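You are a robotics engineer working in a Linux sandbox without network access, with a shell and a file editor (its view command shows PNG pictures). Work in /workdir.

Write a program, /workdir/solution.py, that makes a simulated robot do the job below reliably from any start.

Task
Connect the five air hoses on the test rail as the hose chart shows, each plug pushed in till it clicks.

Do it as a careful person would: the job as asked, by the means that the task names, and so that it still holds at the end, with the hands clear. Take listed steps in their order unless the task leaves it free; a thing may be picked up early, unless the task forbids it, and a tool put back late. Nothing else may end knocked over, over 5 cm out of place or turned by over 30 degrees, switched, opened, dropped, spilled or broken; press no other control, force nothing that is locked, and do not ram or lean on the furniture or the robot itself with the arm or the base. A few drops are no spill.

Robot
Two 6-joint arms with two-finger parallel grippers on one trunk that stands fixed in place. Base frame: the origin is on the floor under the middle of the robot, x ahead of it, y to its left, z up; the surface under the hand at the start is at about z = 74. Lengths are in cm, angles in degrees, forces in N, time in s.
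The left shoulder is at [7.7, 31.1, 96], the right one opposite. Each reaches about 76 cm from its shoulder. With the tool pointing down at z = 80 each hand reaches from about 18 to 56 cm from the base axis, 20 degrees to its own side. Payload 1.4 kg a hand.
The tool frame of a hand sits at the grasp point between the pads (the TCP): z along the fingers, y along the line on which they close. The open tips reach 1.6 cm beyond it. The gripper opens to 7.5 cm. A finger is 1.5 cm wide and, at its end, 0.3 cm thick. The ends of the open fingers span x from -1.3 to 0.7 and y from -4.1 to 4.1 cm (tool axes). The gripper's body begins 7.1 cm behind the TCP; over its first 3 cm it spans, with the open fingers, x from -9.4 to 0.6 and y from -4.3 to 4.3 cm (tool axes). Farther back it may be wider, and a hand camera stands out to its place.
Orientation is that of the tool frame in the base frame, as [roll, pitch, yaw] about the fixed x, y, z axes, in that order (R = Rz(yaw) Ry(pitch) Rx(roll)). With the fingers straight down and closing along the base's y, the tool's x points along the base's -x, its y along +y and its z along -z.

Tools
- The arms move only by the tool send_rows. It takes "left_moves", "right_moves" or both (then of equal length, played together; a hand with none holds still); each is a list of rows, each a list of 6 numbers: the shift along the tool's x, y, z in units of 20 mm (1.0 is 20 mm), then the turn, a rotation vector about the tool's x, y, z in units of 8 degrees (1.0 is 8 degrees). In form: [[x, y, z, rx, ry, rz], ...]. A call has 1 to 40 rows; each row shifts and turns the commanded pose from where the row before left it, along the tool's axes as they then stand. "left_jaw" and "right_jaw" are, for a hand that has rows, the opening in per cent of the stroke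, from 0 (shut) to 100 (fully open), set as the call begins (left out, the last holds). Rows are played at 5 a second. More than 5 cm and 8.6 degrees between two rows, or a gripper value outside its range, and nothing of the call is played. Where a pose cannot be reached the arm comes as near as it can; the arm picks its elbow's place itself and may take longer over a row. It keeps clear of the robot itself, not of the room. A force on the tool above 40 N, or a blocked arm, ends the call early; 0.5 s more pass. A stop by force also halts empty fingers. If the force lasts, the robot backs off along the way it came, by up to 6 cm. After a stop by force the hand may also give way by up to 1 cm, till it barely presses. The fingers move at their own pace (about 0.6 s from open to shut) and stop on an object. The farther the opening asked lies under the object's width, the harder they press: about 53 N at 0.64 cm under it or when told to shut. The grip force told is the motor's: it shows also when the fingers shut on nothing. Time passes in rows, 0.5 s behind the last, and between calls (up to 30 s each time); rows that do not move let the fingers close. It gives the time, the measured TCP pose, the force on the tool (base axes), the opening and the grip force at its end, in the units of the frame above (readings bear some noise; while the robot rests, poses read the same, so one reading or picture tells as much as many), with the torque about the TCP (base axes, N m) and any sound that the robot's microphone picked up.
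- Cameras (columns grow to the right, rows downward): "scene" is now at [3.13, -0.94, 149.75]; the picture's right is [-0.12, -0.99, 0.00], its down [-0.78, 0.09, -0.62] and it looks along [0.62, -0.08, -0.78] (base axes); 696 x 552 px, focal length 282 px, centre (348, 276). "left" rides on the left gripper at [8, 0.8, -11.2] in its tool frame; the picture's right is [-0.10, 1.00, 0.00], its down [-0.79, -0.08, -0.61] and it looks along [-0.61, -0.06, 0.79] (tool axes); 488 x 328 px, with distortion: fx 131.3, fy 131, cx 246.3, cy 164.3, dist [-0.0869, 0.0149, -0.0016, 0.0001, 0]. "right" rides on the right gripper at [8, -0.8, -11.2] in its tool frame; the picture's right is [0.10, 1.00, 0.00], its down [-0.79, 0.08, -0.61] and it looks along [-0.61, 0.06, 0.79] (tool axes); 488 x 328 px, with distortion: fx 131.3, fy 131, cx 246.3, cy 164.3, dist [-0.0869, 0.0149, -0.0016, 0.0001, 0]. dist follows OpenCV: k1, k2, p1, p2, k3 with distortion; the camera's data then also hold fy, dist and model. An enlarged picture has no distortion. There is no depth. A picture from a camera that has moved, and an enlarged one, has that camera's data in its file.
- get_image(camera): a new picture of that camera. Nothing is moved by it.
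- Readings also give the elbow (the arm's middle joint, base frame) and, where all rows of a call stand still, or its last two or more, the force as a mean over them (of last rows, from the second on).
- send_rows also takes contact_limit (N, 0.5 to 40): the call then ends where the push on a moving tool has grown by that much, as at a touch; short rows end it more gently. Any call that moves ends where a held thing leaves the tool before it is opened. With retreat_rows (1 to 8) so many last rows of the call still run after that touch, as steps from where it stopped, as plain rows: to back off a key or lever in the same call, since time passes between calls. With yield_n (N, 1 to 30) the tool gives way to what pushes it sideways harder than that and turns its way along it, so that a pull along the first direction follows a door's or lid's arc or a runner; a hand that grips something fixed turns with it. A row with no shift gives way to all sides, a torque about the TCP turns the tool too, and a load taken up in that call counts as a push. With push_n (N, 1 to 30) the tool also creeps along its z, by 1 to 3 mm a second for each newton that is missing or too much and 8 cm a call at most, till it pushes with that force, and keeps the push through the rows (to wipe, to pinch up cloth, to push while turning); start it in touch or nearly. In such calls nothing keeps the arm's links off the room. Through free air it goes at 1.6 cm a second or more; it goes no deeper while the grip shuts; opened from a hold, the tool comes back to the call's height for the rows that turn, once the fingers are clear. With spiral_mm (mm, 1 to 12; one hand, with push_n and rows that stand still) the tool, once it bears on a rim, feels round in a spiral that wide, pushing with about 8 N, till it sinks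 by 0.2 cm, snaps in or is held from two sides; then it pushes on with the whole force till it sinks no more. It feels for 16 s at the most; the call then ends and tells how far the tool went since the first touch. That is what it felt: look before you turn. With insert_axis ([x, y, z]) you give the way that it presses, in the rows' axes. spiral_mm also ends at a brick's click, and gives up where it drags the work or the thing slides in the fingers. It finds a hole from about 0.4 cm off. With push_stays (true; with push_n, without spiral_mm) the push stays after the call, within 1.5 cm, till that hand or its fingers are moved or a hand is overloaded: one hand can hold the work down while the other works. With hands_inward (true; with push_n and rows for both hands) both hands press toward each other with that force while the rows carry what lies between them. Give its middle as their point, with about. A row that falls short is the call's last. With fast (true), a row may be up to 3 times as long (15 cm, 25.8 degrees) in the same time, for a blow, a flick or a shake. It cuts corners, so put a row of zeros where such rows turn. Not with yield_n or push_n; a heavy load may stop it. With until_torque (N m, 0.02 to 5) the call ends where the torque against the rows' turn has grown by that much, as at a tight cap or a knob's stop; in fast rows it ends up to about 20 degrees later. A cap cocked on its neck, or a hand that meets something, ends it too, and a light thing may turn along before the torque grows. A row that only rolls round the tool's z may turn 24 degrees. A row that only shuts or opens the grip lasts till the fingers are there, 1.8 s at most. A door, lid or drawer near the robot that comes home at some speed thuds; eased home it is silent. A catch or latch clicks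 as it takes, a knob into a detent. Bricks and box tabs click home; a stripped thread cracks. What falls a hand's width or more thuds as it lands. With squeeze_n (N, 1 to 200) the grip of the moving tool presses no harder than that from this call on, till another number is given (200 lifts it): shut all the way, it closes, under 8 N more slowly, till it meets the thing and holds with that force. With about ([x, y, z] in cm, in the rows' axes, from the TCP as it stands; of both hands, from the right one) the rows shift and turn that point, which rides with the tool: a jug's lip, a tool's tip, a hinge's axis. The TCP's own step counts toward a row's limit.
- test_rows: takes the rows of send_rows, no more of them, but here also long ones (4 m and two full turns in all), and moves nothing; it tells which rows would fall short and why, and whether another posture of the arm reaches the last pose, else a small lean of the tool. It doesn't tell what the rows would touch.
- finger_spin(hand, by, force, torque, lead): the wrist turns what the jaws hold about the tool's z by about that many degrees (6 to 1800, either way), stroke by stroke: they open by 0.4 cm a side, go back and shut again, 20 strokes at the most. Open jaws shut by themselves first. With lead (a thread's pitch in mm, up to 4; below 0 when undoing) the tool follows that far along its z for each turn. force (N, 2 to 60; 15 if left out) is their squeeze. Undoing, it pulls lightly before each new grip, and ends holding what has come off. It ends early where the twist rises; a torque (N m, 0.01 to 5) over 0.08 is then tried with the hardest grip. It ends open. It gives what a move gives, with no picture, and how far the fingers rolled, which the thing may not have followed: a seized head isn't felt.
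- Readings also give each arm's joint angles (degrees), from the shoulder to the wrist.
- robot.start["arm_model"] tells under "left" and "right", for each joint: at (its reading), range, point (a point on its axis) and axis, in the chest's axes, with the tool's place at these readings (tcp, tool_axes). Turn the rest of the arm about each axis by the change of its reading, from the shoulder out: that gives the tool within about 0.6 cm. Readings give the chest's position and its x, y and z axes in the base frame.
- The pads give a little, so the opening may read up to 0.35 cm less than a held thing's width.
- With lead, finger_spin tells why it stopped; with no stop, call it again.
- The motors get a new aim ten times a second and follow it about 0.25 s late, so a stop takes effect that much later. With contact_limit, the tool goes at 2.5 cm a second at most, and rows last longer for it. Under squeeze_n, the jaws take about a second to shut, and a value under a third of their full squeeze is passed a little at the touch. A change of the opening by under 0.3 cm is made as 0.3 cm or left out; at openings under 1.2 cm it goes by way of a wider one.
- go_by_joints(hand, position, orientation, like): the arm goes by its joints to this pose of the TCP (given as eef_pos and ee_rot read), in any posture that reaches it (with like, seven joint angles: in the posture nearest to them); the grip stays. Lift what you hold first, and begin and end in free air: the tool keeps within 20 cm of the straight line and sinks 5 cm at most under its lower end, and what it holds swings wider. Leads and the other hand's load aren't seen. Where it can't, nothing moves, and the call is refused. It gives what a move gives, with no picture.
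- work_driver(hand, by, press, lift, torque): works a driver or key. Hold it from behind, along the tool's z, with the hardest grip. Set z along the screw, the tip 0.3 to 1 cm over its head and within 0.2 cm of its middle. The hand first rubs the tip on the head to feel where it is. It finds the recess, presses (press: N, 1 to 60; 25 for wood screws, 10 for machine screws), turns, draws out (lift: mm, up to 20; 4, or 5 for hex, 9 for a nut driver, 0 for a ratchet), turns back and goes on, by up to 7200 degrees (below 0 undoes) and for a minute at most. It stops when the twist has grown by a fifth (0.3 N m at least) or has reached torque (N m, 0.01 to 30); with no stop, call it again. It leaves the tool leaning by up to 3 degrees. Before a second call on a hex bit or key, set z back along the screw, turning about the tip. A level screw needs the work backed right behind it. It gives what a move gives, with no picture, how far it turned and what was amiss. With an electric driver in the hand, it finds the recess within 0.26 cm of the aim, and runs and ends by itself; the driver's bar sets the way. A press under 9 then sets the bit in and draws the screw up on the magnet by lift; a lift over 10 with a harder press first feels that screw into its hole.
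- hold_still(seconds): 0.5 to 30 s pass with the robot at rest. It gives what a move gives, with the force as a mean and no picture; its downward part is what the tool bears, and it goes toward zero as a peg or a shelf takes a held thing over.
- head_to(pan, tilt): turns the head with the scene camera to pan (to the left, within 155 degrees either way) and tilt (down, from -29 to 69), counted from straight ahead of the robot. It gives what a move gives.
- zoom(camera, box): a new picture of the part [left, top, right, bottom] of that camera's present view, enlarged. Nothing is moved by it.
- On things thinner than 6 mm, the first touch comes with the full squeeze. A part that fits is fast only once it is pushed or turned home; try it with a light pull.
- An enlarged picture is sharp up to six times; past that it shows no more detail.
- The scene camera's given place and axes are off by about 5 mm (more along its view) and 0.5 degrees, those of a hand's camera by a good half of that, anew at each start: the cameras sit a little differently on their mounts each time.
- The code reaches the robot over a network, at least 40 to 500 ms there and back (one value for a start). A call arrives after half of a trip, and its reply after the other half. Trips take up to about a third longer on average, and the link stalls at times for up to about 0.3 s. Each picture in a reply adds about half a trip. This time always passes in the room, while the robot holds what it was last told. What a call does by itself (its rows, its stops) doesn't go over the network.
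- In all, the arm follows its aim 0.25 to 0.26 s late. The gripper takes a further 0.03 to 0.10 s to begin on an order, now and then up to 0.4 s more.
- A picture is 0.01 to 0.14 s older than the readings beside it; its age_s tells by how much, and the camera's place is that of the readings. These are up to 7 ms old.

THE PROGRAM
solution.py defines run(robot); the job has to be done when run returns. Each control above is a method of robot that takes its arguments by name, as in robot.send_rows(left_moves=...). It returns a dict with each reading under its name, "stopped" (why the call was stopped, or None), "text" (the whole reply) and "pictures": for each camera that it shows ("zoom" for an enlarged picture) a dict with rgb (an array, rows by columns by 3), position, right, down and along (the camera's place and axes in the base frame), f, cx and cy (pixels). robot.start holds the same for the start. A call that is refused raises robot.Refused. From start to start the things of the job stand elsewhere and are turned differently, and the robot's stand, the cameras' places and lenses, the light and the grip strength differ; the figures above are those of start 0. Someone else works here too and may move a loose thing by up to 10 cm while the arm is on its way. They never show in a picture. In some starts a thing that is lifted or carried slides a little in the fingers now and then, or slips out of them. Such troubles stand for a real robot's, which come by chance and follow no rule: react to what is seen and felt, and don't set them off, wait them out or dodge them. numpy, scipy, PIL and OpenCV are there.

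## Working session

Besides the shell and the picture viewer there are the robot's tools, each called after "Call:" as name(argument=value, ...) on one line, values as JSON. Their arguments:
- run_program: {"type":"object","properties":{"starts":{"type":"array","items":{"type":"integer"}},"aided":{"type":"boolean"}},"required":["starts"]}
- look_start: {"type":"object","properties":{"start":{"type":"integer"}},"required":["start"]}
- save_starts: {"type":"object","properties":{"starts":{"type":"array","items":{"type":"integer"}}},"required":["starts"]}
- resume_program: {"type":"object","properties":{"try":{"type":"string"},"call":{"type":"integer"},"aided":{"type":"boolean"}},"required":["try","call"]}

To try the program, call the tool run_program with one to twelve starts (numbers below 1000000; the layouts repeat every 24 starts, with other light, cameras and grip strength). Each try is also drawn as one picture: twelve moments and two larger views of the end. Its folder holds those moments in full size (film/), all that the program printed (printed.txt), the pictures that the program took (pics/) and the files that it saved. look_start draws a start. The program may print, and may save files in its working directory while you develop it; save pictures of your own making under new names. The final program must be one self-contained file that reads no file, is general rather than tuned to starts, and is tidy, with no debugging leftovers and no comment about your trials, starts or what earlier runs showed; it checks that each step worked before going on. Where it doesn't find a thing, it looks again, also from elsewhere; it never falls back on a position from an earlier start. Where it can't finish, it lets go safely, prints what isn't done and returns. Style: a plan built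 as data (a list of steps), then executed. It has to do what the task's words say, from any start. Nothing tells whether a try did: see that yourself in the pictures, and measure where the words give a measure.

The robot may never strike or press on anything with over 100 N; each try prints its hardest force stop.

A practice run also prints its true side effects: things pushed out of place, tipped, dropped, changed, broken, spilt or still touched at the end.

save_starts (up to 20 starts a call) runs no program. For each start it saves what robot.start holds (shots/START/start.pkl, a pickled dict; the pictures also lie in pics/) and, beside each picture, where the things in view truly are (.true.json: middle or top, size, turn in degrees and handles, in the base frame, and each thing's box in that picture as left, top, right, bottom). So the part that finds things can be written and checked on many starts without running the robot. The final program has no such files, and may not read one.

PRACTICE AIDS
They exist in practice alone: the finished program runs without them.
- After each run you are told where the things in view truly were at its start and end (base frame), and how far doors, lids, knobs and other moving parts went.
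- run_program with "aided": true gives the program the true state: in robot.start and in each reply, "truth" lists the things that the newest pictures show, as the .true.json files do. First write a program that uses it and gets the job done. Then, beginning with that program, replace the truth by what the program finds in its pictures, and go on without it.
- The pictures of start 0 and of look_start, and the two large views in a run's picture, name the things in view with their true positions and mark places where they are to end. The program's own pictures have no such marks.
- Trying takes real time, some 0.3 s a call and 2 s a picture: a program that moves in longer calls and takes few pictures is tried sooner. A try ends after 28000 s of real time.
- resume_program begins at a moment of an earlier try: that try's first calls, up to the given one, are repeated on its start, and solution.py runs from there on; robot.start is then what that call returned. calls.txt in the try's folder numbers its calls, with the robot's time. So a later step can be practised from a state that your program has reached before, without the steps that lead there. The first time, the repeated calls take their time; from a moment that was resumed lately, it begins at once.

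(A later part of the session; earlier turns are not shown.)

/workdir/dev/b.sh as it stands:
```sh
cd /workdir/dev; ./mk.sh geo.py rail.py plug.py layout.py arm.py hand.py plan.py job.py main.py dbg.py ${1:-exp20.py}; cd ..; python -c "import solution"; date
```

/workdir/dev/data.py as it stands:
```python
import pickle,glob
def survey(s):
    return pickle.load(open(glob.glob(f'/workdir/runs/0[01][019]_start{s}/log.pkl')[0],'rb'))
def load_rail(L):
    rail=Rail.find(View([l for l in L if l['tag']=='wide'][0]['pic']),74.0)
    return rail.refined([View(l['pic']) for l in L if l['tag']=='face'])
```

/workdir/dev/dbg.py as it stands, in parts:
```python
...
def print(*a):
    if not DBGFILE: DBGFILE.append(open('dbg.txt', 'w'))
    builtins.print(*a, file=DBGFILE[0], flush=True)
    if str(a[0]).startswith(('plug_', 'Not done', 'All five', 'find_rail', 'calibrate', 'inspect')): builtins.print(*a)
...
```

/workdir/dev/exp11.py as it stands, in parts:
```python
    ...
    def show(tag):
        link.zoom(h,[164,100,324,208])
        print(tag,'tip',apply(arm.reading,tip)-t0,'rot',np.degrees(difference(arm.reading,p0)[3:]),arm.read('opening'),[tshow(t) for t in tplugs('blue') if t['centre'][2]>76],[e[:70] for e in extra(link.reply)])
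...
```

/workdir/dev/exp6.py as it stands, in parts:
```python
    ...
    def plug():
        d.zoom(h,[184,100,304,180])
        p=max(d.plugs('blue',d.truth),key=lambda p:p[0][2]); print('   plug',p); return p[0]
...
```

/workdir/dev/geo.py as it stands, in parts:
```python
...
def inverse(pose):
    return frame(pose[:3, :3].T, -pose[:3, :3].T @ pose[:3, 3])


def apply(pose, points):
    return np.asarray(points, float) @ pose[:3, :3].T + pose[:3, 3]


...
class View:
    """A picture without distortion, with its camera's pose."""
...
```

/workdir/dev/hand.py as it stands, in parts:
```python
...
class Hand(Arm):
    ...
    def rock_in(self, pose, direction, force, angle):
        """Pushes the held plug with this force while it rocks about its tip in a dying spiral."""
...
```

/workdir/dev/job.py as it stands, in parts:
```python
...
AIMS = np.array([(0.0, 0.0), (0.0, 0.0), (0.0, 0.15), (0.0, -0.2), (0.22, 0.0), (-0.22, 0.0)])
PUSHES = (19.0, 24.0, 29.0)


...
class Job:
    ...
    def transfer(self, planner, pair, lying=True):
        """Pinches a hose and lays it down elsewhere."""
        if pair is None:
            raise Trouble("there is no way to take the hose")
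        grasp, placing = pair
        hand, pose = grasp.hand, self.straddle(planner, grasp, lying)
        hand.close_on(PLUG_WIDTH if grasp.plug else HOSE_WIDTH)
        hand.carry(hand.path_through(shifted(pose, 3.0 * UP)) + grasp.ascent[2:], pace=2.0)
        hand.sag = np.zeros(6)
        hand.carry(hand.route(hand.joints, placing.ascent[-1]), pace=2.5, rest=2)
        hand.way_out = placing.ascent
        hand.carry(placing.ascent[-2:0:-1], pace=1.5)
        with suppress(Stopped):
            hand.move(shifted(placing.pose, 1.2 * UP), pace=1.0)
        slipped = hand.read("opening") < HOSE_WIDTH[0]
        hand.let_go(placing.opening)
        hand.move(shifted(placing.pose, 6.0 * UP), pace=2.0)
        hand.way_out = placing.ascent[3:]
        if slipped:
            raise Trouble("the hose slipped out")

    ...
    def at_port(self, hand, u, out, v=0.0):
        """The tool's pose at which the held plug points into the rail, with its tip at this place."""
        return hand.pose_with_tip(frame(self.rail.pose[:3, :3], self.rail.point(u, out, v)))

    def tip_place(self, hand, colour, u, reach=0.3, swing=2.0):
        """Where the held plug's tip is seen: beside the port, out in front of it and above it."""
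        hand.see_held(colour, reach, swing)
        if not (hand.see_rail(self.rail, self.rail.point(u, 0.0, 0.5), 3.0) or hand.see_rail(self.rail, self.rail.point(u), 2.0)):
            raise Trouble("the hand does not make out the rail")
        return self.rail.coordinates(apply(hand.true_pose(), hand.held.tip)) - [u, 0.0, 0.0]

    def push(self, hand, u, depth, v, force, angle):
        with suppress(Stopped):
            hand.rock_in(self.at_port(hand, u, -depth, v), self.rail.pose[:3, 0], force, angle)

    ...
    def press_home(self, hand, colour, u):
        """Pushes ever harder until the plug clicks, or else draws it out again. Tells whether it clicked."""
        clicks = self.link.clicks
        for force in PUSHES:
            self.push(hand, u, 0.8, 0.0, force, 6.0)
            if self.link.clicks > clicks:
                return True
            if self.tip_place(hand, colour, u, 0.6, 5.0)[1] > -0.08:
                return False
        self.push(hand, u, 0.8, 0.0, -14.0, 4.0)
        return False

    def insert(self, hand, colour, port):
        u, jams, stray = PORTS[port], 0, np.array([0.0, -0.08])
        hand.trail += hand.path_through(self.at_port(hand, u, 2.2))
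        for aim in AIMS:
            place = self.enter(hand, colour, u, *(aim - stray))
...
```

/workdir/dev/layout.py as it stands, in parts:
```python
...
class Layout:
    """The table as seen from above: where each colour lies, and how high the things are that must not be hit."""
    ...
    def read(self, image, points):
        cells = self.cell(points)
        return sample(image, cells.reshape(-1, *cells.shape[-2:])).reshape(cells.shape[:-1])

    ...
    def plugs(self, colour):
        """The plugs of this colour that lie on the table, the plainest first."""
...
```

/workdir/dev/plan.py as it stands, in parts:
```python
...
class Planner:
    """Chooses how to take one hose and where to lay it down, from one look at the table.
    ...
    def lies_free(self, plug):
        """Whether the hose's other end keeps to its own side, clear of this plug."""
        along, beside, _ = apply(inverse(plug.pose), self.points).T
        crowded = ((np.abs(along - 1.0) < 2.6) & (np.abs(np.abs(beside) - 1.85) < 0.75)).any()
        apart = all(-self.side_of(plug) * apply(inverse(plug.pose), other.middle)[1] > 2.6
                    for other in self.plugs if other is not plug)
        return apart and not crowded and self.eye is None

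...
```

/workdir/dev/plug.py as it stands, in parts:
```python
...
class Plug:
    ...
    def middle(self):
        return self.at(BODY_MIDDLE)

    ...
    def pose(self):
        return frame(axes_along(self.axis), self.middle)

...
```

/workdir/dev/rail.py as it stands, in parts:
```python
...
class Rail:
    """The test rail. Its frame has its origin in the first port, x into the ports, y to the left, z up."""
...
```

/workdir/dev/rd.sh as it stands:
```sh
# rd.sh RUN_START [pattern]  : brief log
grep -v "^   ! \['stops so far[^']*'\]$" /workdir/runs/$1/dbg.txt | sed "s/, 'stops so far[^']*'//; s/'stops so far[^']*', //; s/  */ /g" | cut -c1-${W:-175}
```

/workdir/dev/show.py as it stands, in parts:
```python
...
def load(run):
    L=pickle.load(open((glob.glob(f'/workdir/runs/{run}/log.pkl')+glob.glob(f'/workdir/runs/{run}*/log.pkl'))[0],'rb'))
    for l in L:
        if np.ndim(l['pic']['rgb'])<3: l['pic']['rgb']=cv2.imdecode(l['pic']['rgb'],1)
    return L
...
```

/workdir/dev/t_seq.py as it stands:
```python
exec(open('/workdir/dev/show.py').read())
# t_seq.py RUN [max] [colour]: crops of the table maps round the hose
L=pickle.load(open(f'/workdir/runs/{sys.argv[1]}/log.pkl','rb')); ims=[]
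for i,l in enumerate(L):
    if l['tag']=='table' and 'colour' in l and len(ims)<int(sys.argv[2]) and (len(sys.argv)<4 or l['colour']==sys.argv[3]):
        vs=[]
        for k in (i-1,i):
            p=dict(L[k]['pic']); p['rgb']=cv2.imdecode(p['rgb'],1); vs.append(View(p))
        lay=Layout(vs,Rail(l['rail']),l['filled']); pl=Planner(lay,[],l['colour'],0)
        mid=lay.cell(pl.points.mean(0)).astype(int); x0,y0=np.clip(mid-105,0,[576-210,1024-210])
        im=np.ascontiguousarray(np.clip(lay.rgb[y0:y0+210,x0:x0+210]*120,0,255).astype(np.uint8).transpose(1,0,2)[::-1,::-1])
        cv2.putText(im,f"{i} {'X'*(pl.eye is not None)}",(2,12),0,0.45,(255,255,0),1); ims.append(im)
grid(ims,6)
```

```bash
cd /workdir && python3 - <<'E'
s=open('dev/job.py').read()
s=s.replace('''        with suppress(Stopped):
            hand.rock_in(self.at_port(hand, u, -depth, v), self.rail.pose[:3, 0], force, angle)
''','''        """Pushes the held plug into the port, rocking it by this angle. Tells whether the push ran to its end."""
        with suppress(Stopped):
            hand.rock_in(self.at_port(hand, u, -depth, v), self.rail.pose[:3, 0], force, angle)
            return True
        return False
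''')
s=s.replace('''        """Pushes ever harder until the plug clicks, or else draws it out again. Tells whether it clicked."""
        clicks = self.link.clicks
        for force in PUSHES:
            self.push(hand, u, 0.8, 0.0, force, 6.0)
            if self.link.clicks > clicks:
                return True
            if self.tip_place(hand, colour, u, 0.6, 5.0)[1] > -0.08:
                return False
''','''        """Pushes ever harder until the plug clicks, or else draws it out again. Tells whether it clicked.

        A push that is cut short is followed by a calmer one, also after the click, so that the plug ends fully home.
        """
        clicks, force, angle = self.link.clicks, 19.0, 6.0
        for _ in range(3):
            whole = self.push(hand, u, 0.8, 0.0, force, angle)
            if self.link.clicks > clicks:
                if not whole:
                    self.push(hand, u, 0.8, 0.0, 14.0, 1.5)
                return True
            if self.tip_place(hand, colour, u, 0.6, 5.0)[1] > -0.08:
                return False
            force, angle = (force + 5.0, angle) if whole else (force, angle / 2)
''')
s=s.replace("PUSHES = (19.0, 24.0, 29.0)\n","")
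open('dev/job.py','w').write(s)
E
grep -n PUSHES dev/*.py | grep -v "_v[0-9]\|final_\|exp"
W=200 bash dev/rd.sh 052_start70 | grep -E "FOUND|TAKE|TRANSFER|SPREAD|plug_|closed|!" | sed -n 1,200p | grep -n -E "green|plug_" 
```

```text
36:c297 [101] FOUND green ['[65.03 24.8 74.34] -105 90 s1 TANGLED'] 18 spots CROSSED t=594
39:c314 [104] FOUND green ['[46.95 44.09 74.34] 15 90 s1 TANGLED', '[47.23 50.12 74.34] 0 90 s1 free'] 21 spots t=633
42:c331 [107] FOUND green ['[50.23 42.62 74.34] 0 90 s1 TANGLED', '[50.72 49.39 74.34] -8 90 s1 free'] 19 spots t=666
45:c348 [110] FOUND green ['[51.48 42.88 74.34] 0 90 s1 TANGLED', '[52.47 49.39 74.34] -8 90 s1 free'] 20 spots t=700
48:c365 [113] FOUND green ['[51.6 44.62 74.34] 0 90 s1 TANGLED', '[52.84 50.76 74.34] -8 90 s1 TANGLED'] 19 spots CROSSED t=733
50:plug_first green IN C: the plug does not come to lie within reach
51:c380 [116] FOUND green ['[52.59 43.14 74.34] -8 90 s-1 free', '[47.66 55.2 74.34] 23 90 s1 free'] 18 spots t=759
52:c380 TAKE green left plug at [51. 43.4 75.1] hd -8 tilt 40 open 3.6 cost 0.2 | ['[47.4, 55.7, 74.8] 24 90']
55:c420 [131] FOUND green ['[39.61 2.67 74.34] 30 90 s1 free'] 22 spots t=844
56:c420 TAKE green right plug at [38.2 1.8 75.1] hd 30 tilt 40 open 3.6 cost 0.1 | ['[39.6, 3.2, 74.8] 27 90', '[48.1, -6.3, 78.5] 0 91'] [-0.02 4. 0. ]
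```

```bash
cd /workdir && python3 dev/t_seq.py 052_start70 18 green
```

```text
(no output)
```

View /workdir/pics/a.png

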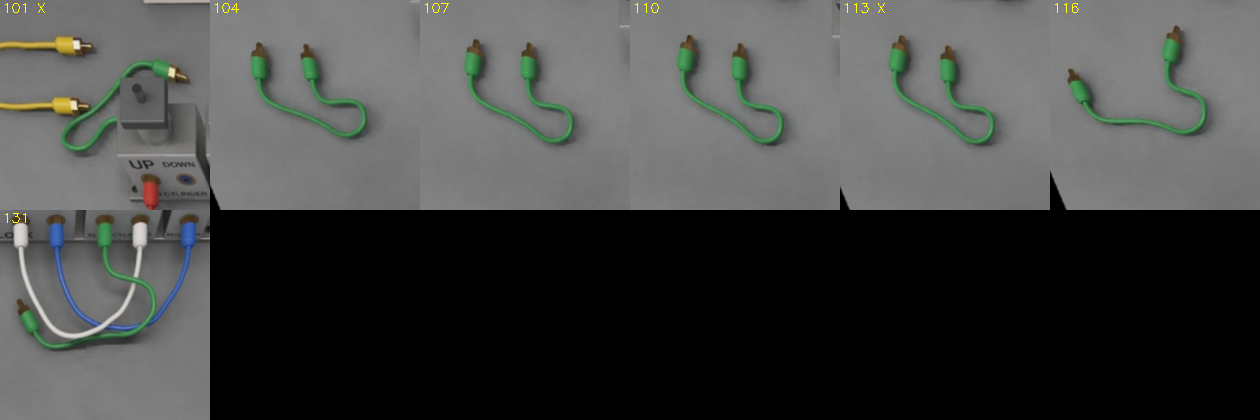

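```bash
cd /workdir && W=260 bash dev/rd.sh 052_start70 | sed -n '/c297 .101/,/c380 TAKE/p'; cat dev/plan.py
```

```text
c297 [101] FOUND green ['[65.03 24.8 74.34] -105 90 s1 TANGLED'] 18 spots CROSSED t=594
c297 TRANSFER left hose at [61. 33.7 75. ] hd -45 tilt 40 open 3.6 cost 6.6 -> at [40. 43.5 75. ] hd 63 tilt 40 open 3.6 cost 0.7 trail [ 4.42 -13.83] | ['[64.8, 25.1, 74.8] -111 90']
 [102] hose score 0.51 shift [-0.2 0.2 0. ]
 closed 0.45 miss [-0.26 -0.05 0.38] [-2.7, 0.3, 4.6]
c314 [104] FOUND green ['[46.95 44.09 74.34] 15 90 s1 TANGLED', '[47.23 50.12 74.34] 0 90 s1 free'] 21 spots t=633
c314 TRANSFER left plug at [45.8 43.8 75.1] hd 15 tilt 30 open 4.0 cost 0.4 -> at [47.5 45. 75.1] hd 15 tilt 30 open 4.0 cost 0.2 trail [ 4.27 -4.36] | ['[47.1, 50.8, 74.8] 0 90']
 [105] hose score 0.66 shift [-0.2 -0.2 0.2]
 closed 1.54 miss [0.12 0.05 0.37] [-1.0, -0.3, 2.4]
c331 [107] FOUND green ['[50.23 42.62 74.34] 0 90 s1 TANGLED', '[50.72 49.39 74.34] -8 90 s1 free'] 19 spots t=666
c331 TRANSFER left plug at [48.7 42.6 75. ] hd 0 tilt 40 open 4.0 cost 0.5 -> at [49. 45. 75.] hd 12 tilt 40 open 4.0 cost 0.2 trail [ 3. -5.32] | ['[50.7, 50.1, 74.8] -9 90']
 [108] hose score 0.64 shift [-0.2 0. 0.2]
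 closed 1.54 miss [-0.04 -0.22 0.35] [-0.7, 0.7, 1.4]
c348 [110] FOUND green ['[51.48 42.88 74.34] 0 90 s1 TANGLED', '[52.47 49.39 74.34] -8 90 s1 free'] 20 spots t=700
c348 TRANSFER left plug at [50. 42.9 75. ] hd 0 tilt 40 open 4.0 cost 0.5 -> at [49. 46.5 75. ] hd 12 tilt 40 open 4.0 cost 0.2 trail [ 3. -5.32] | ['[52.5, 50.1, 74.8] -11 90']
 [111] hose score 0.63 shift [-0.4 0. 0.2]
 closed 1.54 miss [ 0.07 -0.1 0.43] [0.4, 0.1, 1.5]
c365 [113] FOUND green ['[51.6 44.62 74.34] 0 90 s1 TANGLED', '[52.84 50.76 74.34] -8 90 s1 TANGLED'] 19 spots CROSSED t=733
SPREAD left hose at [45.2 43.8 75.1] hd 63 tilt 30 open 0.0 cost 0.4
 [114] hose score 0.69 shift [-0.2 0. 0. ]
plug_first green IN C: the plug does not come to lie within reach
c380 [116] FOUND green ['[52.59 43.14 74.34] -8 90 s-1 free', '[47.66 55.2 74.34] 23 90 s1 free'] 18 spots t=759
c380 TAKE green left plug at [51. 43.4 75.1] hd -8 tilt 40 open 3.6 cost 0.2 | ['[47.4, 55.7, 74.8] 24 90']


PARKED = np.array([26.0, 46.0, 102.0])
RISES = np.array([0.0, 4.0, 8.0, 13.0, 19.0, 27.0])
GLIDE = np.array([0.0, 0.42, 0.66, 0.88, 1.0, 1.0])
FINGER_OPENING = 3.6
HOSE_SPAN, HOSE_LEG = 7.6, 11.5
SKEWS, TILTS = (0.0, -22.0, 22.0, -45.0, 45.0, -60.0, 60.0), (0.0, 15.0, 30.0, 40.0, 44.0, 47.0)

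Grasp = namedtuple("Grasp", "hand pose ascent cost opening plug")


def parked(hand):
    return frame(tool_axes(0.0, 0.0), PARKED * [1, hand.side, 1])


def grip_pose(plug):
    """The pose of the tool that holds a plug for pushing it in."""
    axes = axes_along(plug.axis)
    return frame(axes @ tool_axes(0.0, GRIP_TILT), plug.at(GRIP_ALONG) + GRIP_ABOVE * axes[:, 2])


def pinch_pose(place, heading, tilt):
    """The pose of the tool whose fingertips stand on the table to both sides of this place."""
    axes = tool_axes(heading, tilt)
    return frame(axes, place - axes @ FINGERTIP)


class Planner:
    """Chooses how to take one hose and where to lay it down, from one look at the table.

    whim is the size of a random cost, by which a repeated try comes to choose differently.
    """

    def __init__(self, layout, hands, colour, whim):
        self.layout, self.hands, self.colour, self.whim = layout, hands, colour, whim
        self.plugs = layout.plugs(colour)
        self.spots = [spot for spot in layout.hose(colour)
                      if all(np.linalg.norm(spot[0] - plug.middle) > 1.9 for plug in self.plugs)]
        self.others, self.eye = layout.to_others(colour), layout.eye_of(colour)
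        self.points = np.array([place for place, _ in self.spots] + [plug.at(s) for plug in self.plugs for s in (0.5, 2.0)])

    def side_of(self, plug):
        """1 where the hose bends to the right behind the plug, else -1."""
        local = apply(inverse(plug.pose), self.points if self.eye is None else self.eye)
        return -1.0 if local[local[:, 0] < -3.0, 1].sum() > 0 else 1.0

    def lies_free(self, plug):
        """Whether the hose's other end keeps to its own side, clear of this plug."""
        along, beside, _ = apply(inverse(plug.pose), self.points).T
        crowded = ((np.abs(along - 1.0) < 2.6) & (np.abs(np.abs(beside) - 1.85) < 0.75)).any()
        apart = all(-self.side_of(plug) * apply(inverse(plug.pose), other.middle)[1] > 2.6
                    for other in self.plugs if other is not plug)
        return apart and not crowded and self.eye is None

    def off_centre(self, place):
        """How far a place on the hose is from its bend. Hung up by such a place, the hose keeps a kink."""
        return max([HOSE_LEG + apply(inverse(plug.pose), place)[0] for plug in self.plugs] + [0.0])

    def way_up(self, hand, pose, drifts, margin):
        """Joint angles from a pose up to the carrying height, drifting aside so far, that keep a margin from rail and chart."""
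        path = [NEUTRAL]
        for rise, drift in zip(RISES, drifts):
            joints = hand.reaches(shifted(pose, rise * UP + drift), path[-1], 0.18 * max(rise - 4.0, 0.0))
            if joints is None or self.layout.clearance(*hand.balls(joints)) < margin:
                return None
            path.append(joints)
        way = hand.route(path[-1], hand.joints_for(parked(hand), NEUTRAL)[0])
        return path[1:] if all(self.layout.clearance(*hand.balls(joints)) > margin for joints in way) else None

    def ascent(self, hand, pose, margin):
        """The straightest way up from a pose, or None."""
        drifts = np.outer(np.maximum(RISES - 4.0, 0.0), level(heading_of(hand.pivots[0] - pose[:3, 3])))
        leans = (0.0, 0.3, 0.6, -0.3) if hand.reaches(pose) is not None else ()
        return next(filter(None, (self.way_up(hand, pose, lean * drifts, margin) for lean in leans)), None)

    def finger_room(self, pose, opening):
        """How far the open fingers at this pose are from the other hoses."""
        marks = [[x, y, FINGERTIP[2] + min(x, 0.0)] for x in (-1.2, 0.5) for y in np.linspace(-0.55, 0.55, 7) * opening]
        return float(self.layout.read(self.others, apply(pose, marks)).min())

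    def grips(self, plugs, hands, room):
        """The grips by which these hands could push these plugs in and that leave the fingers this room, the easiest first."""
        grasps = []
        for hand, plug in product(hands, plugs):
            pose, strain = grip_pose(plug), hand.strain(plug.middle, plug.heading)
            ascent = self.ascent(hand, pose, 0.4) if strain < 3.2 and self.finger_room(pose, FINGER_OPENING) > room else None
            if ascent:
                grasps.append(Grasp(hand, pose, ascent, strain, FINGER_OPENING, plug))
        return sorted(grasps, key=lambda grasp: grasp.cost)

    def pinches(self, spots, plugs, room=0.3):
        """The easiest pinches of the hose at these spots or of these plugs, one for each hand, part and heading."""
        parts = [(*spot, None) for spot in spots] + [(plug.middle, plug.heading, plug) for plug in plugs]
        options, grasps = [], {}
        for hand, (place, along, plug), skew, back, tilt in product(self.hands, parts, SKEWS, (0.0, 180.0), TILTS):
            heading = wrap(along + skew + back)
            opening = np.interp(abs(skew), [0.0, 45.0, 60.0], [FINGER_OPENING, 5.2, 7.0]) + 0.4 * bool(plug)
            strain = hand.strain(place, heading, tilt)
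            if strain > 4.0 or plug and abs(skew) > 30.0:
                continue
            pose = pinch_pose(np.r_[place[:2], self.layout.rail.table_z], heading, tilt)
            tips = apply(pose, FINGERTIP + np.outer([-0.54, 0.54], [0.0, opening, 0.0]))
            spare = self.finger_room(pose, opening)
            gap = float(self.layout.clearance(apply(pose, HAND_BALLS[:, :3]), HAND_BALLS[:, 3]))
            if spare > room and gap > 0.8 and np.linalg.norm((tips[:, None] - self.points)[..., :2], axis=-1).min() > 1.2:
                cost = 0.5 * strain + 1.0 / (spare + 0.2) + 4.0 / gap + (skew / 35.0) ** 2 + max(tilt - 40.0, 0.0) / 10.0
                cost += 0.0 if plug else (self.off_centre(place) / 2.5) ** 2
                options.append((cost + self.whim * np.random.rand(), gap, hand, pose, opening, plug, round(heading / 25.0)))
        for cost, gap, hand, pose, opening, plug, sector in sorted(options, key=lambda option: option[0])[:600]:
            kind = (hand, plug, sector)
            ascent = None if kind in grasps else self.ascent(hand, pose, min(0.7 * gap, 2.5))
            if ascent:
                grasps[kind] = Grasp(hand, pose, ascent, cost, opening, plug)
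        return list(grasps.values())

    def trailing(self, grasp):
        """From the pinch to where the hose's free ends should touch down, so that they come to lie behind it, side by side."""
        if grasp.plug:
            return grasp.plug.pose[:3, :3] @ [3.0, -0.7 * HOSE_SPAN * self.side_of(grasp.plug), 0.0]
        ends = [plug.tip for plug in self.plugs] or 2.2 * self.points - 1.2 * grasp.pose[:3, 3]
        way = (np.mean(ends, 0) - grasp.pose[:3, 3]) * [1, 1, 0]
        return unit(way) * np.clip(np.linalg.norm(way) + 3.0, 12.0, 18.0)

    def placing(self, grasp, plug, hands, budget):
        """Where to lay the pinched hose down, so that one of these hands can grip this plug of it. None if it costs too much."""
        layout, held, trailing = self.layout, grasp.pose[:3, 3], self.trailing(grasp)
        heading, tilt = heading_of(grasp.pose[:3, 1]) - 90.0, tilt_of(grasp.pose)
        shape = np.vstack([self.points - held, np.outer((1.3, 2.2) if grasp.plug else (0.8, 1.0), trailing)])
        balls = np.vstack([apply(pose, HAND_BALLS[:, :3]) for pose in (grasp.pose, grip_pose(plug))]) - held
        xs, ys = np.meshgrid(np.arange(28.0, 56.0, 1.5), np.arange(-48.0, 49.0, 1.5))
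        goals, options = np.column_stack([xs.ravel(), ys.ravel(), np.full(xs.size, held[2])]), {}
        for swing in np.arange(-180.0, 180.0, 12.0):
            spin = turn(np.radians(swing) * UP)
            points = goals[:, None] + shape @ spin.T
            places, pointing = goals + spin @ (plug.middle - held), plug.heading + swing
            room = np.minimum(layout.read(layout.gaps[0], points), layout.read(layout.to_edge, points) - 2.5).min(1)
            apart = layout.read(self.others, points[:, :-2]).min(1)
            gap = layout.clearance(goals[:, None] + balls @ spin.T, np.tile(HAND_BALLS[:, 3], 2))
            strain = np.maximum(*(grasp.hand.strain(at, heading + swing, tilt) for at in (goals, goals + spin @ trailing)))
            cost = (0.5 * strain + 1.2 * np.min([hand.strain(places, pointing) for hand in hands], 0) + 1.5 / np.maximum(gap, 1.0)
                    + (np.maximum(6.0 - room, 0) / 2.5) ** 2 + (np.maximum(4.5 - apart, 0) / 2.0) ** 2)
            for i in sorted(np.flatnonzero((cost < budget) & (room > 1.5) & (gap > 1.0) & (strain < 3.2)), key=cost.take):
                options.setdefault((swing, *goals[i] // 4.5), (cost[i], frame(spin, goals[i] - spin @ held)))
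        for cost, move in sorted(options.values(), key=lambda option: option[0])[:200]:
            ascent = self.way_up(grasp.hand, move @ grasp.pose, np.outer(GLIDE, move[:3, :3] @ trailing), 1.0)
            if ascent and self.grips([plug.carried(move)], hands, -1.0):
                return grasp._replace(pose=move @ grasp.pose, ascent=ascent, cost=cost)
        return None

    def transfer(self, plugs, hands):
        """The best pair of a pinch and a placing that brings one of these plugs to one of these hands, or None."""
        favour = 1.0 if self.eye is None else 9.0
        grasps = [grasp._replace(cost=grasp.cost - favour * (grasp.plug in plugs))
                  for grasp in self.pinches(self.spots, self.plugs)]
        best, budget = None, 24.0
        for grasp in sorted(grasps, key=lambda grasp: grasp.cost)[:16]:
            stand_in = Plug(grasp.pose[:3, 3] + self.trailing(grasp), self.trailing(grasp))
            placing = self.placing(grasp, (plugs + self.plugs + [stand_in])[0], hands, budget - grasp.cost)
            if placing:
                best, budget = (grasp, placing), grasp.cost + placing.cost
        return best

    def spreading(self):
        """How shut fingers can stand in the hose's eye, near the plugs, so that they part its legs as they open. Or None."""
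        middle, grasps = self.eye.mean(0), []
        onward = np.mean([plug.middle for plug in self.plugs] or self.points, 0) - middle
        place = 0.25 * middle + 0.75 * self.eye[np.argmax(self.eye @ onward)]
        for hand, back, tilt in product(self.hands, (0.0, 180.0), TILTS[:4]):
            heading = heading_of(place - middle) + back
            pose = pinch_pose(place, heading, tilt)
            ascent = self.ascent(hand, pose, 2.5) if self.finger_room(pose, STROKE) > 0.3 else None
            if ascent:
                grasps.append(Grasp(hand, pose, ascent, hand.strain(place, heading, tilt), 0.0, None))
        return min(grasps, key=lambda grasp: grasp.cost, default=None)

    def freeing(self, goals, hands):
        """A pair of a pinch and a low placing that lays the hose's free plug like one of these goals, or None."""
        for goal, grasp in product(goals, self.pinches([], self.plugs[:1], -1.0)):
            pose = goal.pose @ inverse(grasp.plug.pose) @ grasp.pose
            ascent = self.ascent(grasp.hand, pose, 0.5)
            if ascent and self.grips([goal], hands, -1.0):
                return grasp._replace(ascent=grasp.ascent[:3]), grasp._replace(pose=pose, ascent=ascent[:3])
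        return None

    def swinging(self, anchor, goal):
        """A pinch at the bend of a hose that hangs from an anchor and a low placing that swings its free plug to a goal.

        The two legs move like links, so that the plugged one is never drawn taut. The bend is overdone, as it springs back.
        """
        def span(one, other):
            return np.linalg.norm((one - other)[:2])

        inward = self.layout.rail.pose[:3, 0]
        outward = np.sign(np.cross(inward, goal - anchor)[2])
        end = self.plugs[0].middle if self.plugs else anchor + HOSE_SPAN * unit(goal - anchor) + 2.0 * inward
        spots = [spot for spot in self.spots if span(spot[0], anchor) > 9.0 and span(spot[0], end) > 7.0]
        for grasp in sorted(self.pinches(spots, []), key=lambda grasp: grasp.cost):
            bend = self.layout.seen_at(grasp.pose[:3, 3], grasp.pose[2, 3] + 1.2)
            bend[2] = grasp.pose[2, 3]
            near, far, base = span(bend, anchor) - 0.5, span(bend, end), span(goal, anchor)
            angle = np.degrees(np.arccos(np.clip((near ** 2 + base ** 2 - far ** 2) / (2.0 * near * base), -1.0, 0.9)))
            place = np.r_[anchor[:2], bend[2]] + near * level(heading_of(goal - anchor) + outward * angle)
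            twist = wrap(heading_of(goal - place) - heading_of(end - bend))
            pose = frame(turn(np.radians(twist + np.clip(1.5 * twist, -28.0, 28.0)) * UP) @ grasp.pose[:3, :3], place)
            ascent = self.ascent(grasp.hand, pose, 0.5)
            if ascent:
                grasp = grasp._replace(pose=frame(grasp.pose[:3, :3], bend), ascent=grasp.ascent[:3], opening=grasp.opening + 0.6)
                return grasp, grasp._replace(pose=pose, ascent=ascent[:3])
        return None
```

```bash
cd /workdir && python3 - <<'E'
s=open('dev/plan.py').read()
s=s.replace('''    def side_of(self, plug):
        """1 where the hose bends to the right behind the plug, else -1."""
        local = apply(inverse(plug.pose), self.points if self.eye is None else self.eye)
        return -1.0 if local[local[:, 0] < -3.0, 1].sum() > 0 else 1.0
''','''    def bend_side(self, plug):
        """1 where the hose's bend lies to the right behind the plug, else -1."""
        local = apply(inverse(plug.pose), self.points if self.eye is None else self.eye)
        return -1.0 if local[local[:, 0] < -3.0, 1].sum() > 0 else 1.0

    def side_of(self, plug):
        """1 where the hose goes on to the plug's right, else -1. If its bend leans out to one side, the other plug tells."""
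        for other in self.plugs:
            if other is not plug and self.eye is None and self.bend_side(other) == self.bend_side(plug):
                return -1.0 if apply(inverse(plug.pose), other.middle)[1] > 0 else 1.0
        return self.bend_side(plug)
''')
open('dev/plan.py','w').write(s)
E
grep -h FOUND runs/0[345]*/dbg.txt | grep -E "s1 .*s1 |s-1 .*s-1 " | cut -c1-170; grep -h FOUND runs/0[345]*/dbg.txt | wc -l; grep -l -E "FOUND.*(s1 .*s1 |s-1 .*s-1 )" runs/0[345]*/dbg.txt; cat dev/layout.py
```

```text
c290 [98] FOUND green ['[46.97 42.99 75.12] 7 90 s1 TANGLED', '[47.23 49.38 75.12] 0 90 s1 free'] 20 spots t=620
c307 [101] FOUND green ['[49.59 42.36 75.12] 7 90 s1 TANGLED', '[50.23 48.75 75.12] 0 90 s1 free'] 19 spots t=655
c357 [107] FOUND green ['[37.62 35.52 74.34] -90 90 s-1 free', '[53.3  35.98 74.34] -38 90 s-1 TANGLED'] 20 spots t=719
c706 [190] FOUND green ['[35.76  9.47 74.34] 98 90 s-1 TANGLED', '[43.73 -9.38 74.34] 0 90 s-1 free'] 15 spots t=1382
c723 [193] FOUND green ['[ 30.23 -37.05  74.34] -128 90 s-1 free', '[ 53.2  -39.34  74.34] -15 90 s-1 TANGLED'] 18 spots t=1424
c740 [196] FOUND green ['[ 44.42 -50.64  74.34] -38 90 s-1 free', '[ 48.11 -28.66  74.34] 82 90 s-1 TANGLED'] 19 spots t=1463
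c287 [97] FOUND green ['[46.32 45.28 74.95] -15 90 s1 free', '[42.33 30.34 74.95] -67 90 s1 TANGLED'] 20 spots t=645
c20 [5] FOUND white ['[46.29 -1.42 75.1 ] 23 90 s-1 TANGLED', '[36.2   5.24 75.1 ] 120 90 s-1 TANGLED'] 20 spots t=211
c37 [8] FOUND white ['[41.66 -0.17 75.1 ] 23 90 s-1 TANGLED', '[32.67  5.91 75.1 ] 112 90 s-1 TANGLED'] 20 spots t=248
c54 [11] FOUND white ['[41.42  0.02 75.1 ] 38 90 s-1 TANGLED', '[31.36  4.17 75.1 ] 128 90 s-1 TANGLED'] 20 spots t=285
c71 [14] FOUND white ['[41.42  0.02 75.1 ] 38 90 s-1 TANGLED', '[31.73  3.8  75.1 ] 128 90 s-1 TANGLED'] 19 spots t=322
c90 [17] FOUND white ['[41.8   1.27 75.1 ] 38 90 s-1 TANGLED', '[31.98  5.55 75.1 ] 128 90 s-1 TANGLED'] 19 spots t=363
c107 [20] FOUND white ['[42.17  0.02 75.1 ] 38 90 s-1 TANGLED', '[31.23  4.05 75.1 ] 128 90 s-1 TANGLED'] 20 spots t=400
c124 [23] FOUND white ['[41.61 -1.58 75.1 ] 30 90 s-1 TANGLED', '[32.2   3.86 75.1 ] 120 90 s-1 TANGLED'] 20 spots t=436
c141 [26] FOUND white ['[41.74 -1.58 75.1 ] 30 90 s-1 TANGLED', '[32.7   3.61 75.1 ] 120 90 s-1 TANGLED'] 21 spots t=473
c160 [29] FOUND white ['[41.86 -0.2  75.1 ] 30 90 s-1 TANGLED', '[32.45  5.36 75.1 ] 120 90 s-1 TANGLED'] 18 spots t=513
c177 [32] FOUND white ['[41.39 -1.2  75.1 ] 53 90 s-1 TANGLED', '[31.02  0.23 75.1 ] 135 90 s-1 TANGLED'] 20 spots t=550
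c195 [35] FOUND white ['[39.77  1.92 75.1 ] 53 90 s-1 TANGLED', '[29.9   3.85 75.1 ] 135 90 s-1 TANGLED'] 20 spots t=589
c212 [38] FOUND white ['[41.6   1.98 75.1 ] 45 90 s-1 TANGLED', '[30.9  4.6 75.1] 135 90 s-1 TANGLED'] 19 spots t=627
c232 [41] FOUND white ['[41.42  0.27 75.1 ] 38 90 s-1 TANGLED', '[31.11  4.3  75.1 ] 128 90 s-1 TANGLED'] 19 spots t=668
c283 [50] FOUND white ['[46.04  2.33 75.1 ] 23 90 s-1 TANGLED', '[39.93 -6.36 75.1 ] -60 90 s-1 TANGLED'] 20 spots t=785
c314 [104] FOUND green ['[46.95 44.09 74.34] 15 90 s1 TANGLED', '[47.23 50.12 74.34] 0 90 s1 free'] 21 spots  t=633
c331 [107] FOUND green ['[50.23 42.62 74.34] 0 90 s1 TANGLED', '[50.72 49.39 74.34] -8 90 s1 free'] 19 spots  t=666
c348 [110] FOUND green ['[51.48 42.88 74.34] 0 90 s1 TANGLED', '[52.47 49.39 74.34] -8 90 s1 free'] 20 spots  t=700
c365 [113] FOUND green ['[51.6  44.62 74.34] 0 90 s1 TANGLED', '[52.84 50.76 74.34] -8 90 s1 TANGLED'] 19 spots CROSSED t=733
945
runs/034_start46/dbg.txt
runs/040_start70/dbg.txt
runs/042_start94/dbg.txt
runs/047_start110/dbg.txt
runs/052_start70/dbg.txt


MAP_RES = 8.0
MAP_CORNER = np.array([20.0, -64.0])
MAP_SIZE = np.array([72.0, 128.0])
CHART_HEIGHT = 32.0
STAND_FRONT, STAND_TOP = 15.0, 92.0
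RAIL_BOXES = [((-3.9, 46.9), (-6.6, 0.3), -3.6), ((-2.4, 45.1), (-6.4, 0.0), 4.4), ((-0.8, 44.9), (-5.6, -0.7), 8.4),
              ((0.8, 3.4), (-4.4, -1.8), 10.7), ((33.4, 36.0), (-4.4, -1.8), 10.7), ((40.2, 45.0), (-5.0, -1.4), 10.7)]


def disc(diameter):
    size = int(diameter) | 1
    return cv2.getStructuringElement(cv2.MORPH_ELLIPSE, (size, size))


def distances(mask):
    """How far (cm) each cell of the map is from the nearest marked one."""
    return cv2.distanceTransform((~mask).astype(np.uint8), cv2.DIST_L2, 5) / MAP_RES


def likeness(rgb, colour):
    """How much each pixel of a white-balanced picture has this colour, from 0 to 1."""
    hue = (rgb + 0.02) / (rgb.sum(-1, keepdims=True) + 0.06) - 1 / 3
    wanted = np.array(HUES[colour], np.float32) - 1 / 3
    along = hue @ wanted / (wanted @ wanted)
    across = np.linalg.norm(hue - along[..., None] * wanted, axis=-1) / np.linalg.norm(wanted)
    return (np.clip(along, 0, 1) * np.exp(-(across / (0.1 + 0.2 * np.abs(along))) ** 2)).astype(np.float32)


class Layout:
    """The table as seen from above: where each colour lies, and how high the things are that must not be hit."""

    def __init__(self, views, rail, filled):
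        self.views, self.rail, self.eye = views, rail, views[0].pose[:3, 3]
        self.z = rail.table_z + BODY_RADIUS
        cols, rows = np.meshgrid(*(np.arange(int(size * MAP_RES)) for size in MAP_SIZE))
        self.places = self.place(np.stack([cols, rows], -1))
        total, cover = 0.0, 0.0
        for view in views:
            pixels = view.project(self.places)
            inside = view.inside(pixels)[..., None]
            total, cover = total + inside * sample(view.rgb, pixels), cover + inside
        rgb = total / np.maximum(cover, 1)
        near = (cover[..., 0] > 0) & (np.abs(self.places[..., 0] - 38) < 8) & (np.abs(self.places[..., 1]) < 45)
        self.balance = np.median(rgb[near], axis=0)
        self.rgb = cv2.GaussianBlur((rgb / self.balance).astype(np.float32), (0, 0), 0.7)
        hidden = self.behind(RAIL_BOXES[:3] + RAIL_BOXES[5:])
        chart = self.find_chart(hidden)
        self.shares = {colour: likeness(self.rgb, colour) * ~chart for colour in HUES if colour != "white"}
        self.shares["blue"] *= ~self.behind([((-2.4, 45.1), (0.0, 0.1), 2.0)])
        ground = cv2.medianBlur(np.clip(100 * self.rgb.min(-1), 0, 255).astype(np.uint8), int(6 * MAP_RES) | 1) / 100.0
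        self.to_edge = distances((ground < 0.42) & ~hidden)
        self.shares["white"] = self.whiteness(ground) * ~(hidden | chart) * (self.to_edge > 1.5)
        heights = np.where(chart, CHART_HEIGHT, 0.0)
        u, out, _ = np.moveaxis(rail.coordinates(self.places), -1, 0)
        plugged = [((PORTS[port] - 0.9, PORTS[port] + 0.9), (0.0, 3.3), 0.9) for port in filled]
        for (first, last), (back, front), top in RAIL_BOXES + plugged:
            box = (u > first) & (u < last) & (out > back) & (out < front)
            heights[box] = np.maximum(heights[box], PORT_HEIGHT + top)
        self.plugged = [self.seen_at(rail.point(PORTS[port], 3.1 - BODY_MIDDLE), self.z) for port in filled]
        self.levels = np.unique(heights)[1:]
        self.gaps = [distances(heights >= top) for top in self.levels]

    def place(self, cells):
        xy = MAP_CORNER + np.asarray(cells) / MAP_RES
        return np.concatenate([xy, np.full(xy.shape[:-1] + (1,), self.z)], -1)

    @staticmethod
    def cell(points):
        return (np.asarray(points)[..., :2] - MAP_CORNER) * MAP_RES

    def seen_at(self, points, z):
        """Where the camera's rays through these points pass this height."""
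        rays = points - self.eye
        return self.eye + rays * (z - self.eye[2]) / rays[..., 2:]

    def behind(self, boxes):
        """The cells that these parts of the rail hide from the camera."""
        mask = np.zeros(self.places.shape[:2], np.uint8)
        for along, depth, top in boxes:
            corners = self.rail.point(*np.meshgrid(along, depth, (-PORT_HEIGHT, top))).reshape(-1, 3)
            corners = self.cell(self.seen_at(corners, self.z))
            cv2.fillConvexPoly(mask, cv2.convexHull(np.round(corners).astype(np.int32)), 1)
        return cv2.dilate(mask, disc(0.6 * MAP_RES)) > 0

    def find_chart(self, hidden):
        """The cells covered by the chart, the one large bright sheet behind the rail."""
        beyond = self.rail.coordinates(self.places)[..., 1] < -6.0
        bright = ((self.rgb.min(-1) > 1.0) & (self.rgb.mean(-1) > 1.15) & beyond & ~hidden).astype(np.uint8)
        solid = cv2.morphologyEx(bright, cv2.MORPH_OPEN, disc(1.1 * MAP_RES))
        solid = cv2.morphologyEx(solid, cv2.MORPH_CLOSE, disc(1.5 * MAP_RES))
        _, labels, stats, _ = cv2.connectedComponentsWithStats(solid)
        mask = np.zeros_like(solid)
        if len(stats) > 1:
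            largest = labels == 1 + np.argmax(stats[1:, cv2.CC_STAT_AREA])
            cv2.fillConvexPoly(mask, cv2.convexHull(cv2.findNonZero(largest.astype(np.uint8))), 1)
        return cv2.dilate(mask, disc(1.2 * MAP_RES)) > 0

    def whiteness(self, ground):
        light = self.rgb.min(-1)
        grey = np.exp(-((self.rgb.max(-1) - light) / (0.3 * light + 0.01)) ** 2)
        return (np.clip((light / np.maximum(ground, 0.55) - 1.12) / 0.3, 0, 1) * grey).astype(np.float32)

    def read(self, image, points):
        cells = self.cell(points)
        return sample(image, cells.reshape(-1, *cells.shape[-2:])).reshape(cells.shape[:-1])

    def clearance(self, centres, radii):
        """The least gap between these balls and the rail, the chart or the robot's own stand."""
        above = centres[..., 2] - self.rail.table_z
        gaps = [np.hypot(self.read(gap, centres), np.maximum(above - top, 0)) for gap, top in zip(self.gaps, self.levels)]
        gaps.append(np.hypot(np.maximum(centres[..., 0] - STAND_FRONT, 0), np.maximum(centres[..., 2] - STAND_TOP, 0)))
        return (np.min(gaps, 0) - radii).min(-1)

    def to_others(self, colour):
        """How far each cell is from the hoses of other colours."""
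        others = np.max([share for name, share in self.shares.items() if name not in (colour, "brass")], 0)
        return distances(cv2.morphologyEx((others > 0.5).astype(np.uint8), cv2.MORPH_OPEN, disc(3)) > 0)

    def eye_of(self, colour):
        """Where the hose of this colour crosses or nearly touches itself, the outline of the room inside it. Else None."""
        mask = cv2.morphologyEx((self.shares[colour] > 0.35).astype(np.uint8), cv2.MORPH_OPEN, disc(3))
        contours, family = cv2.findContours(cv2.dilate(mask, disc(1.8 * MAP_RES)), cv2.RETR_CCOMP, cv2.CHAIN_APPROX_NONE)
        for i, hole in enumerate(contours):
            rim = family[0, i, 3]
            if rim >= 0 and cv2.contourArea(hole) > 0.5 * MAP_RES ** 2 and cv2.arcLength(contours[rim], True) > 30.0 * MAP_RES:
                return self.seen_at(self.place(hole[:, 0]), self.rail.table_z)
        return None

    def plugs(self, colour):
        """The plugs of this colour that lie on the table, the plainest first."""
        share = self.shares[colour]
        bulk = cv2.filter2D(share, -1, disc(1.4 * MAP_RES) / disc(1.4 * MAP_RES).sum())
        rows, cols = np.nonzero((bulk > 0.62) & (self.places[..., 0] < 84))
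        if len(rows) == 0:
            return []
        best = np.argsort(-bulk[rows, cols])[:3000:2]
        middles, headings = np.column_stack([cols, rows])[best], np.radians(np.arange(0, 360, 7.5))
        ahead = np.column_stack([np.cos(headings), np.sin(headings)])

        def mean(image, alongs, sides):
            return np.mean([sample(image, middles[:, None] + MAP_RES * (along * ahead + side * ahead[:, ::-1] * [-1, 1]))
                            for along in alongs for side in sides], 0)

        brass = cv2.dilate(self.shares["brass"], disc(3))
        body = mean(share, (-0.5, 0.0, 0.5), (-0.55, 0.55)) - 0.5 * mean(share, (-0.5, 0.5), (-1.5, 1.5))
        hose = mean(cv2.dilate(share, disc(3)), (-2.2, -2.8, -3.4), (0.0,)) - mean(share, (-2.2, -2.8), (-1.0, 1.0))
        pin = mean(brass, (1.7, 2.2, 2.6), (0.0,)) - 0.5 * mean(brass, (2.6,), (-1.1, 1.1)) - mean(share, (2.2, 3.6), (0.0,))
        scores, found = body + 0.5 * hose + 0.6 * pin, []
        for place in self.plugged:
            scores[np.linalg.norm(middles - self.cell(place), axis=1) < 1.4 * MAP_RES] = 0.0
        while len(found) < 2 and scores.max() > 1.3:
            spot, way = np.unravel_index(np.argmax(scores), scores.shape)
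            axis = np.r_[ahead[way], 0.0]
            found.append(Plug(self.place(middles[spot]) - BODY_MIDDLE * axis, axis))
            scores[np.linalg.norm(middles - middles[spot], axis=1) < 1.6 * MAP_RES] = 0.0
        return found

    def hose(self, colour):
        """Places along the bare hose, a centimetre apart, each with the hose's heading there."""
        share = self.shares[colour]
        smooth = cv2.GaussianBlur(share, (0, 0), 0.4 * MAP_RES)
        xx, xy, yy = (cv2.Sobel(smooth, -1, dx, dy) * (0.4 * MAP_RES) ** 2 / 4 for dx, dy in ((2, 0), (1, 1), (0, 2)))
        spread = np.hypot(xx - yy, 2 * xy)
        ridge = spread - np.abs(xx + yy + spread)
        bulky = cv2.dilate((smooth > 0.75).astype(np.uint8), disc(2.4 * MAP_RES)) > 0
        _, labels, stats, _ = cv2.connectedComponentsWithStats((smooth > 0.2).astype(np.uint8))
        long = np.hypot(*stats[:, 2:4].T)[labels] > 5.0 * MAP_RES
        rows, cols = np.nonzero((ridge > 0.17) & (share > 0.5) & long & ~bulky & (self.places[..., 0] < 84))
        order = np.argsort(-ridge[rows, cols])
        taken, spots = np.zeros(share.shape, np.uint8), []
        for row, col in zip(rows[order], cols[order]):
            if not taken[row, col]:
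                cv2.circle(taken, (int(col), int(row)), int(MAP_RES), 1, -1)
                place = self.seen_at(self.places[row, col], self.rail.table_z + HOSE_RADIUS)
                spots.append((place, 0.5 * np.degrees(np.arctan2(2 * xy[row, col], xx[row, col] - yy[row, col]))))
        return spots
```

```bash
cd /workdir && cat dev/t_seq.py; bash dev/b.sh
```

```text
exec(open('/workdir/dev/show.py').read())
# t_seq.py RUN [max] [colour]: crops of the table maps round the hose
L=pickle.load(open(f'/workdir/runs/{sys.argv[1]}/log.pkl','rb')); ims=[]
for i,l in enumerate(L):
    if l['tag']=='table' and 'colour' in l and len(ims)<int(sys.argv[2]) and (len(sys.argv)<4 or l['colour']==sys.argv[3]):
        vs=[]
        for k in (i-1,i):
            p=dict(L[k]['pic']); p['rgb']=cv2.imdecode(p['rgb'],1); vs.append(View(p))
        lay=Layout(vs,Rail(l['rail']),l['filled']); pl=Planner(lay,[],l['colour'],0)
        mid=lay.cell(pl.points.mean(0)).astype(int); x0,y0=np.clip(mid-105,0,[576-210,1024-210])
        im=np.ascontiguousarray(np.clip(lay.rgb[y0:y0+210,x0:x0+210]*120,0,255).astype(np.uint8).transpose(1,0,2)[::-1,::-1])
        cv2.putText(im,f"{i} {'X'*(pl.eye is not None)}",(2,12),0,0.45,(255,255,0),1); ims.append(im)
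grid(ims,6)
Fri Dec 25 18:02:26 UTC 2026
```

```bash
cd /workdir && cat > dev/t_lean.py <<'E'
exec(open('/workdir/dev/show.py').read())
for run in sys.argv[1:]:
    L=pickle.load(open(f'/workdir/runs/{run}/log.pkl','rb'))
    for i,l in enumerate(L):
        if l['tag']=='table' and 'colour' in l:
            vs=[]
            for k in (i-1,i):
                p=dict(L[k]['pic']); p['rgb']=cv2.imdecode(p['rgb'],1); vs.append(View(p))
            lay=Layout(vs,Rail(l['rail']),l['filled']); pl=Planner(lay,[],l['colour'],0)
            if len(pl.plugs)==2 and (pl.eye is not None or pl.bend_side(pl.plugs[0])==pl.bend_side(pl.plugs[1])):
                print(run,i,l['colour'],'X' if pl.eye is not None else '-',[(p.middle[:2].round(0).tolist(),round(p.heading),pl.bend_side(p),pl.side_of(p),pl.lies_free(p)) for p in pl.plugs])
E
python3 dev/t_lean.py 034_start46 040_start70 042_start94 047_start110 052_start70 | cut -c1-170
```

```text
034_start46 98 green - [([46.0, 43.0], 7, 1.0, -1.0, True), ([46.0, 49.0], 0, 1.0, 1.0, True)]
034_start46 101 green - [([49.0, 42.0], 7, 1.0, -1.0, True), ([49.0, 49.0], 0, 1.0, 1.0, True)]
040_start70 107 green - [([38.0, 36.0], -90, -1.0, -1.0, True), ([53.0, 36.0], -38, -1.0, 1.0, True)]
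040_start70 190 green - [([36.0, 9.0], 98, -1.0, 1.0, True), ([43.0, -9.0], 0, -1.0, -1.0, True)]
040_start70 193 green - [([31.0, -36.0], -128, -1.0, -1.0, True), ([52.0, -39.0], -15, -1.0, 1.0, True)]
040_start70 196 green - [([44.0, -50.0], -38, -1.0, -1.0, True), ([48.0, -30.0], 82, -1.0, -1.0, False)]
042_start94 97 green - [([46.0, 46.0], -15, 1.0, 1.0, True), ([42.0, 31.0], -67, 1.0, -1.0, True)]
047_start110 5 white X [([46.0, -2.0], 23, 1.0, 1.0, False), ([37.0, 4.0], 120, -1.0, -1.0, False)]
047_start110 8 white X [([41.0, -0.0], 23, 1.0, 1.0, False), ([33.0, 5.0], 112, -1.0, -1.0, False)]
047_start110 11 white X [([41.0, -0.0], 38, 1.0, 1.0, False), ([32.0, 4.0], 128, -1.0, -1.0, False)]
047_start110 14 white X [([41.0, -0.0], 38, 1.0, 1.0, False), ([32.0, 3.0], 128, -1.0, -1.0, False)]
047_start110 17 white X [([41.0, 1.0], 38, 1.0, 1.0, False), ([32.0, 5.0], 128, -1.0, -1.0, False)]
047_start110 20 white X [([42.0, -0.0], 38, 1.0, 1.0, False), ([32.0, 3.0], 128, -1.0, -1.0, False)]
047_start110 23 white X [([41.0, -2.0], 30, 1.0, 1.0, False), ([33.0, 3.0], 120, -1.0, -1.0, False)]
047_start110 26 white X [([41.0, -2.0], 30, 1.0, 1.0, False), ([33.0, 3.0], 120, -1.0, -1.0, False)]
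047_start110 29 white X [([41.0, -1.0], 30, 1.0, 1.0, False), ([33.0, 5.0], 120, -1.0, -1.0, False)]
047_start110 32 white X [([41.0, -2.0], 53, 1.0, 1.0, False), ([32.0, -0.0], 135, -1.0, -1.0, False)]
047_start110 35 white X [([39.0, 1.0], 53, 1.0, 1.0, False), ([30.0, 3.0], 135, -1.0, -1.0, False)]
047_start110 38 white X [([41.0, 1.0], 45, 1.0, 1.0, False), ([32.0, 4.0], 135, -1.0, -1.0, False)]
047_start110 41 white X [([41.0, -0.0], 38, 1.0, 1.0, False), ([32.0, 4.0], 128, -1.0, -1.0, False)]
047_start110 44 white X [([42.0, 1.0], 38, 1.0, 1.0, False), ([33.0, 4.0], 128, -1.0, -1.0, False)]
047_start110 47 white X [([37.0, -43.0], -112, 1.0, 1.0, False), ([43.0, -45.0], -53, -1.0, -1.0, False)]
047_start110 50 white X [([45.0, 2.0], 23, -1.0, -1.0, False), ([40.0, -6.0], -60, 1.0, 1.0, False)]
052_start70 67 white X [([48.0, -43.0], 0, 1.0, 1.0, False), ([46.0, -41.0], 60, -1.0, -1.0, False)]
052_start70 70 white X [([49.0, -44.0], 0, 1.0, 1.0, False), ([48.0, -42.0], 60, -1.0, -1.0, False)]
052_start70 104 green - [([46.0, 44.0], 15, 1.0, -1.0, True), ([46.0, 50.0], 0, 1.0, 1.0, True)]
052_start70 107 green - [([49.0, 43.0], 0, 1.0, -1.0, True), ([50.0, 50.0], -8, 1.0, 1.0, True)]
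052_start70 110 green - [([51.0, 43.0], 0, 1.0, -1.0, True), ([52.0, 50.0], -8, 1.0, 1.0, True)]
052_start70 113 green X [([51.0, 45.0], 0, 1.0, 1.0, False), ([52.0, 51.0], -8, 1.0, 1.0, False)]
```

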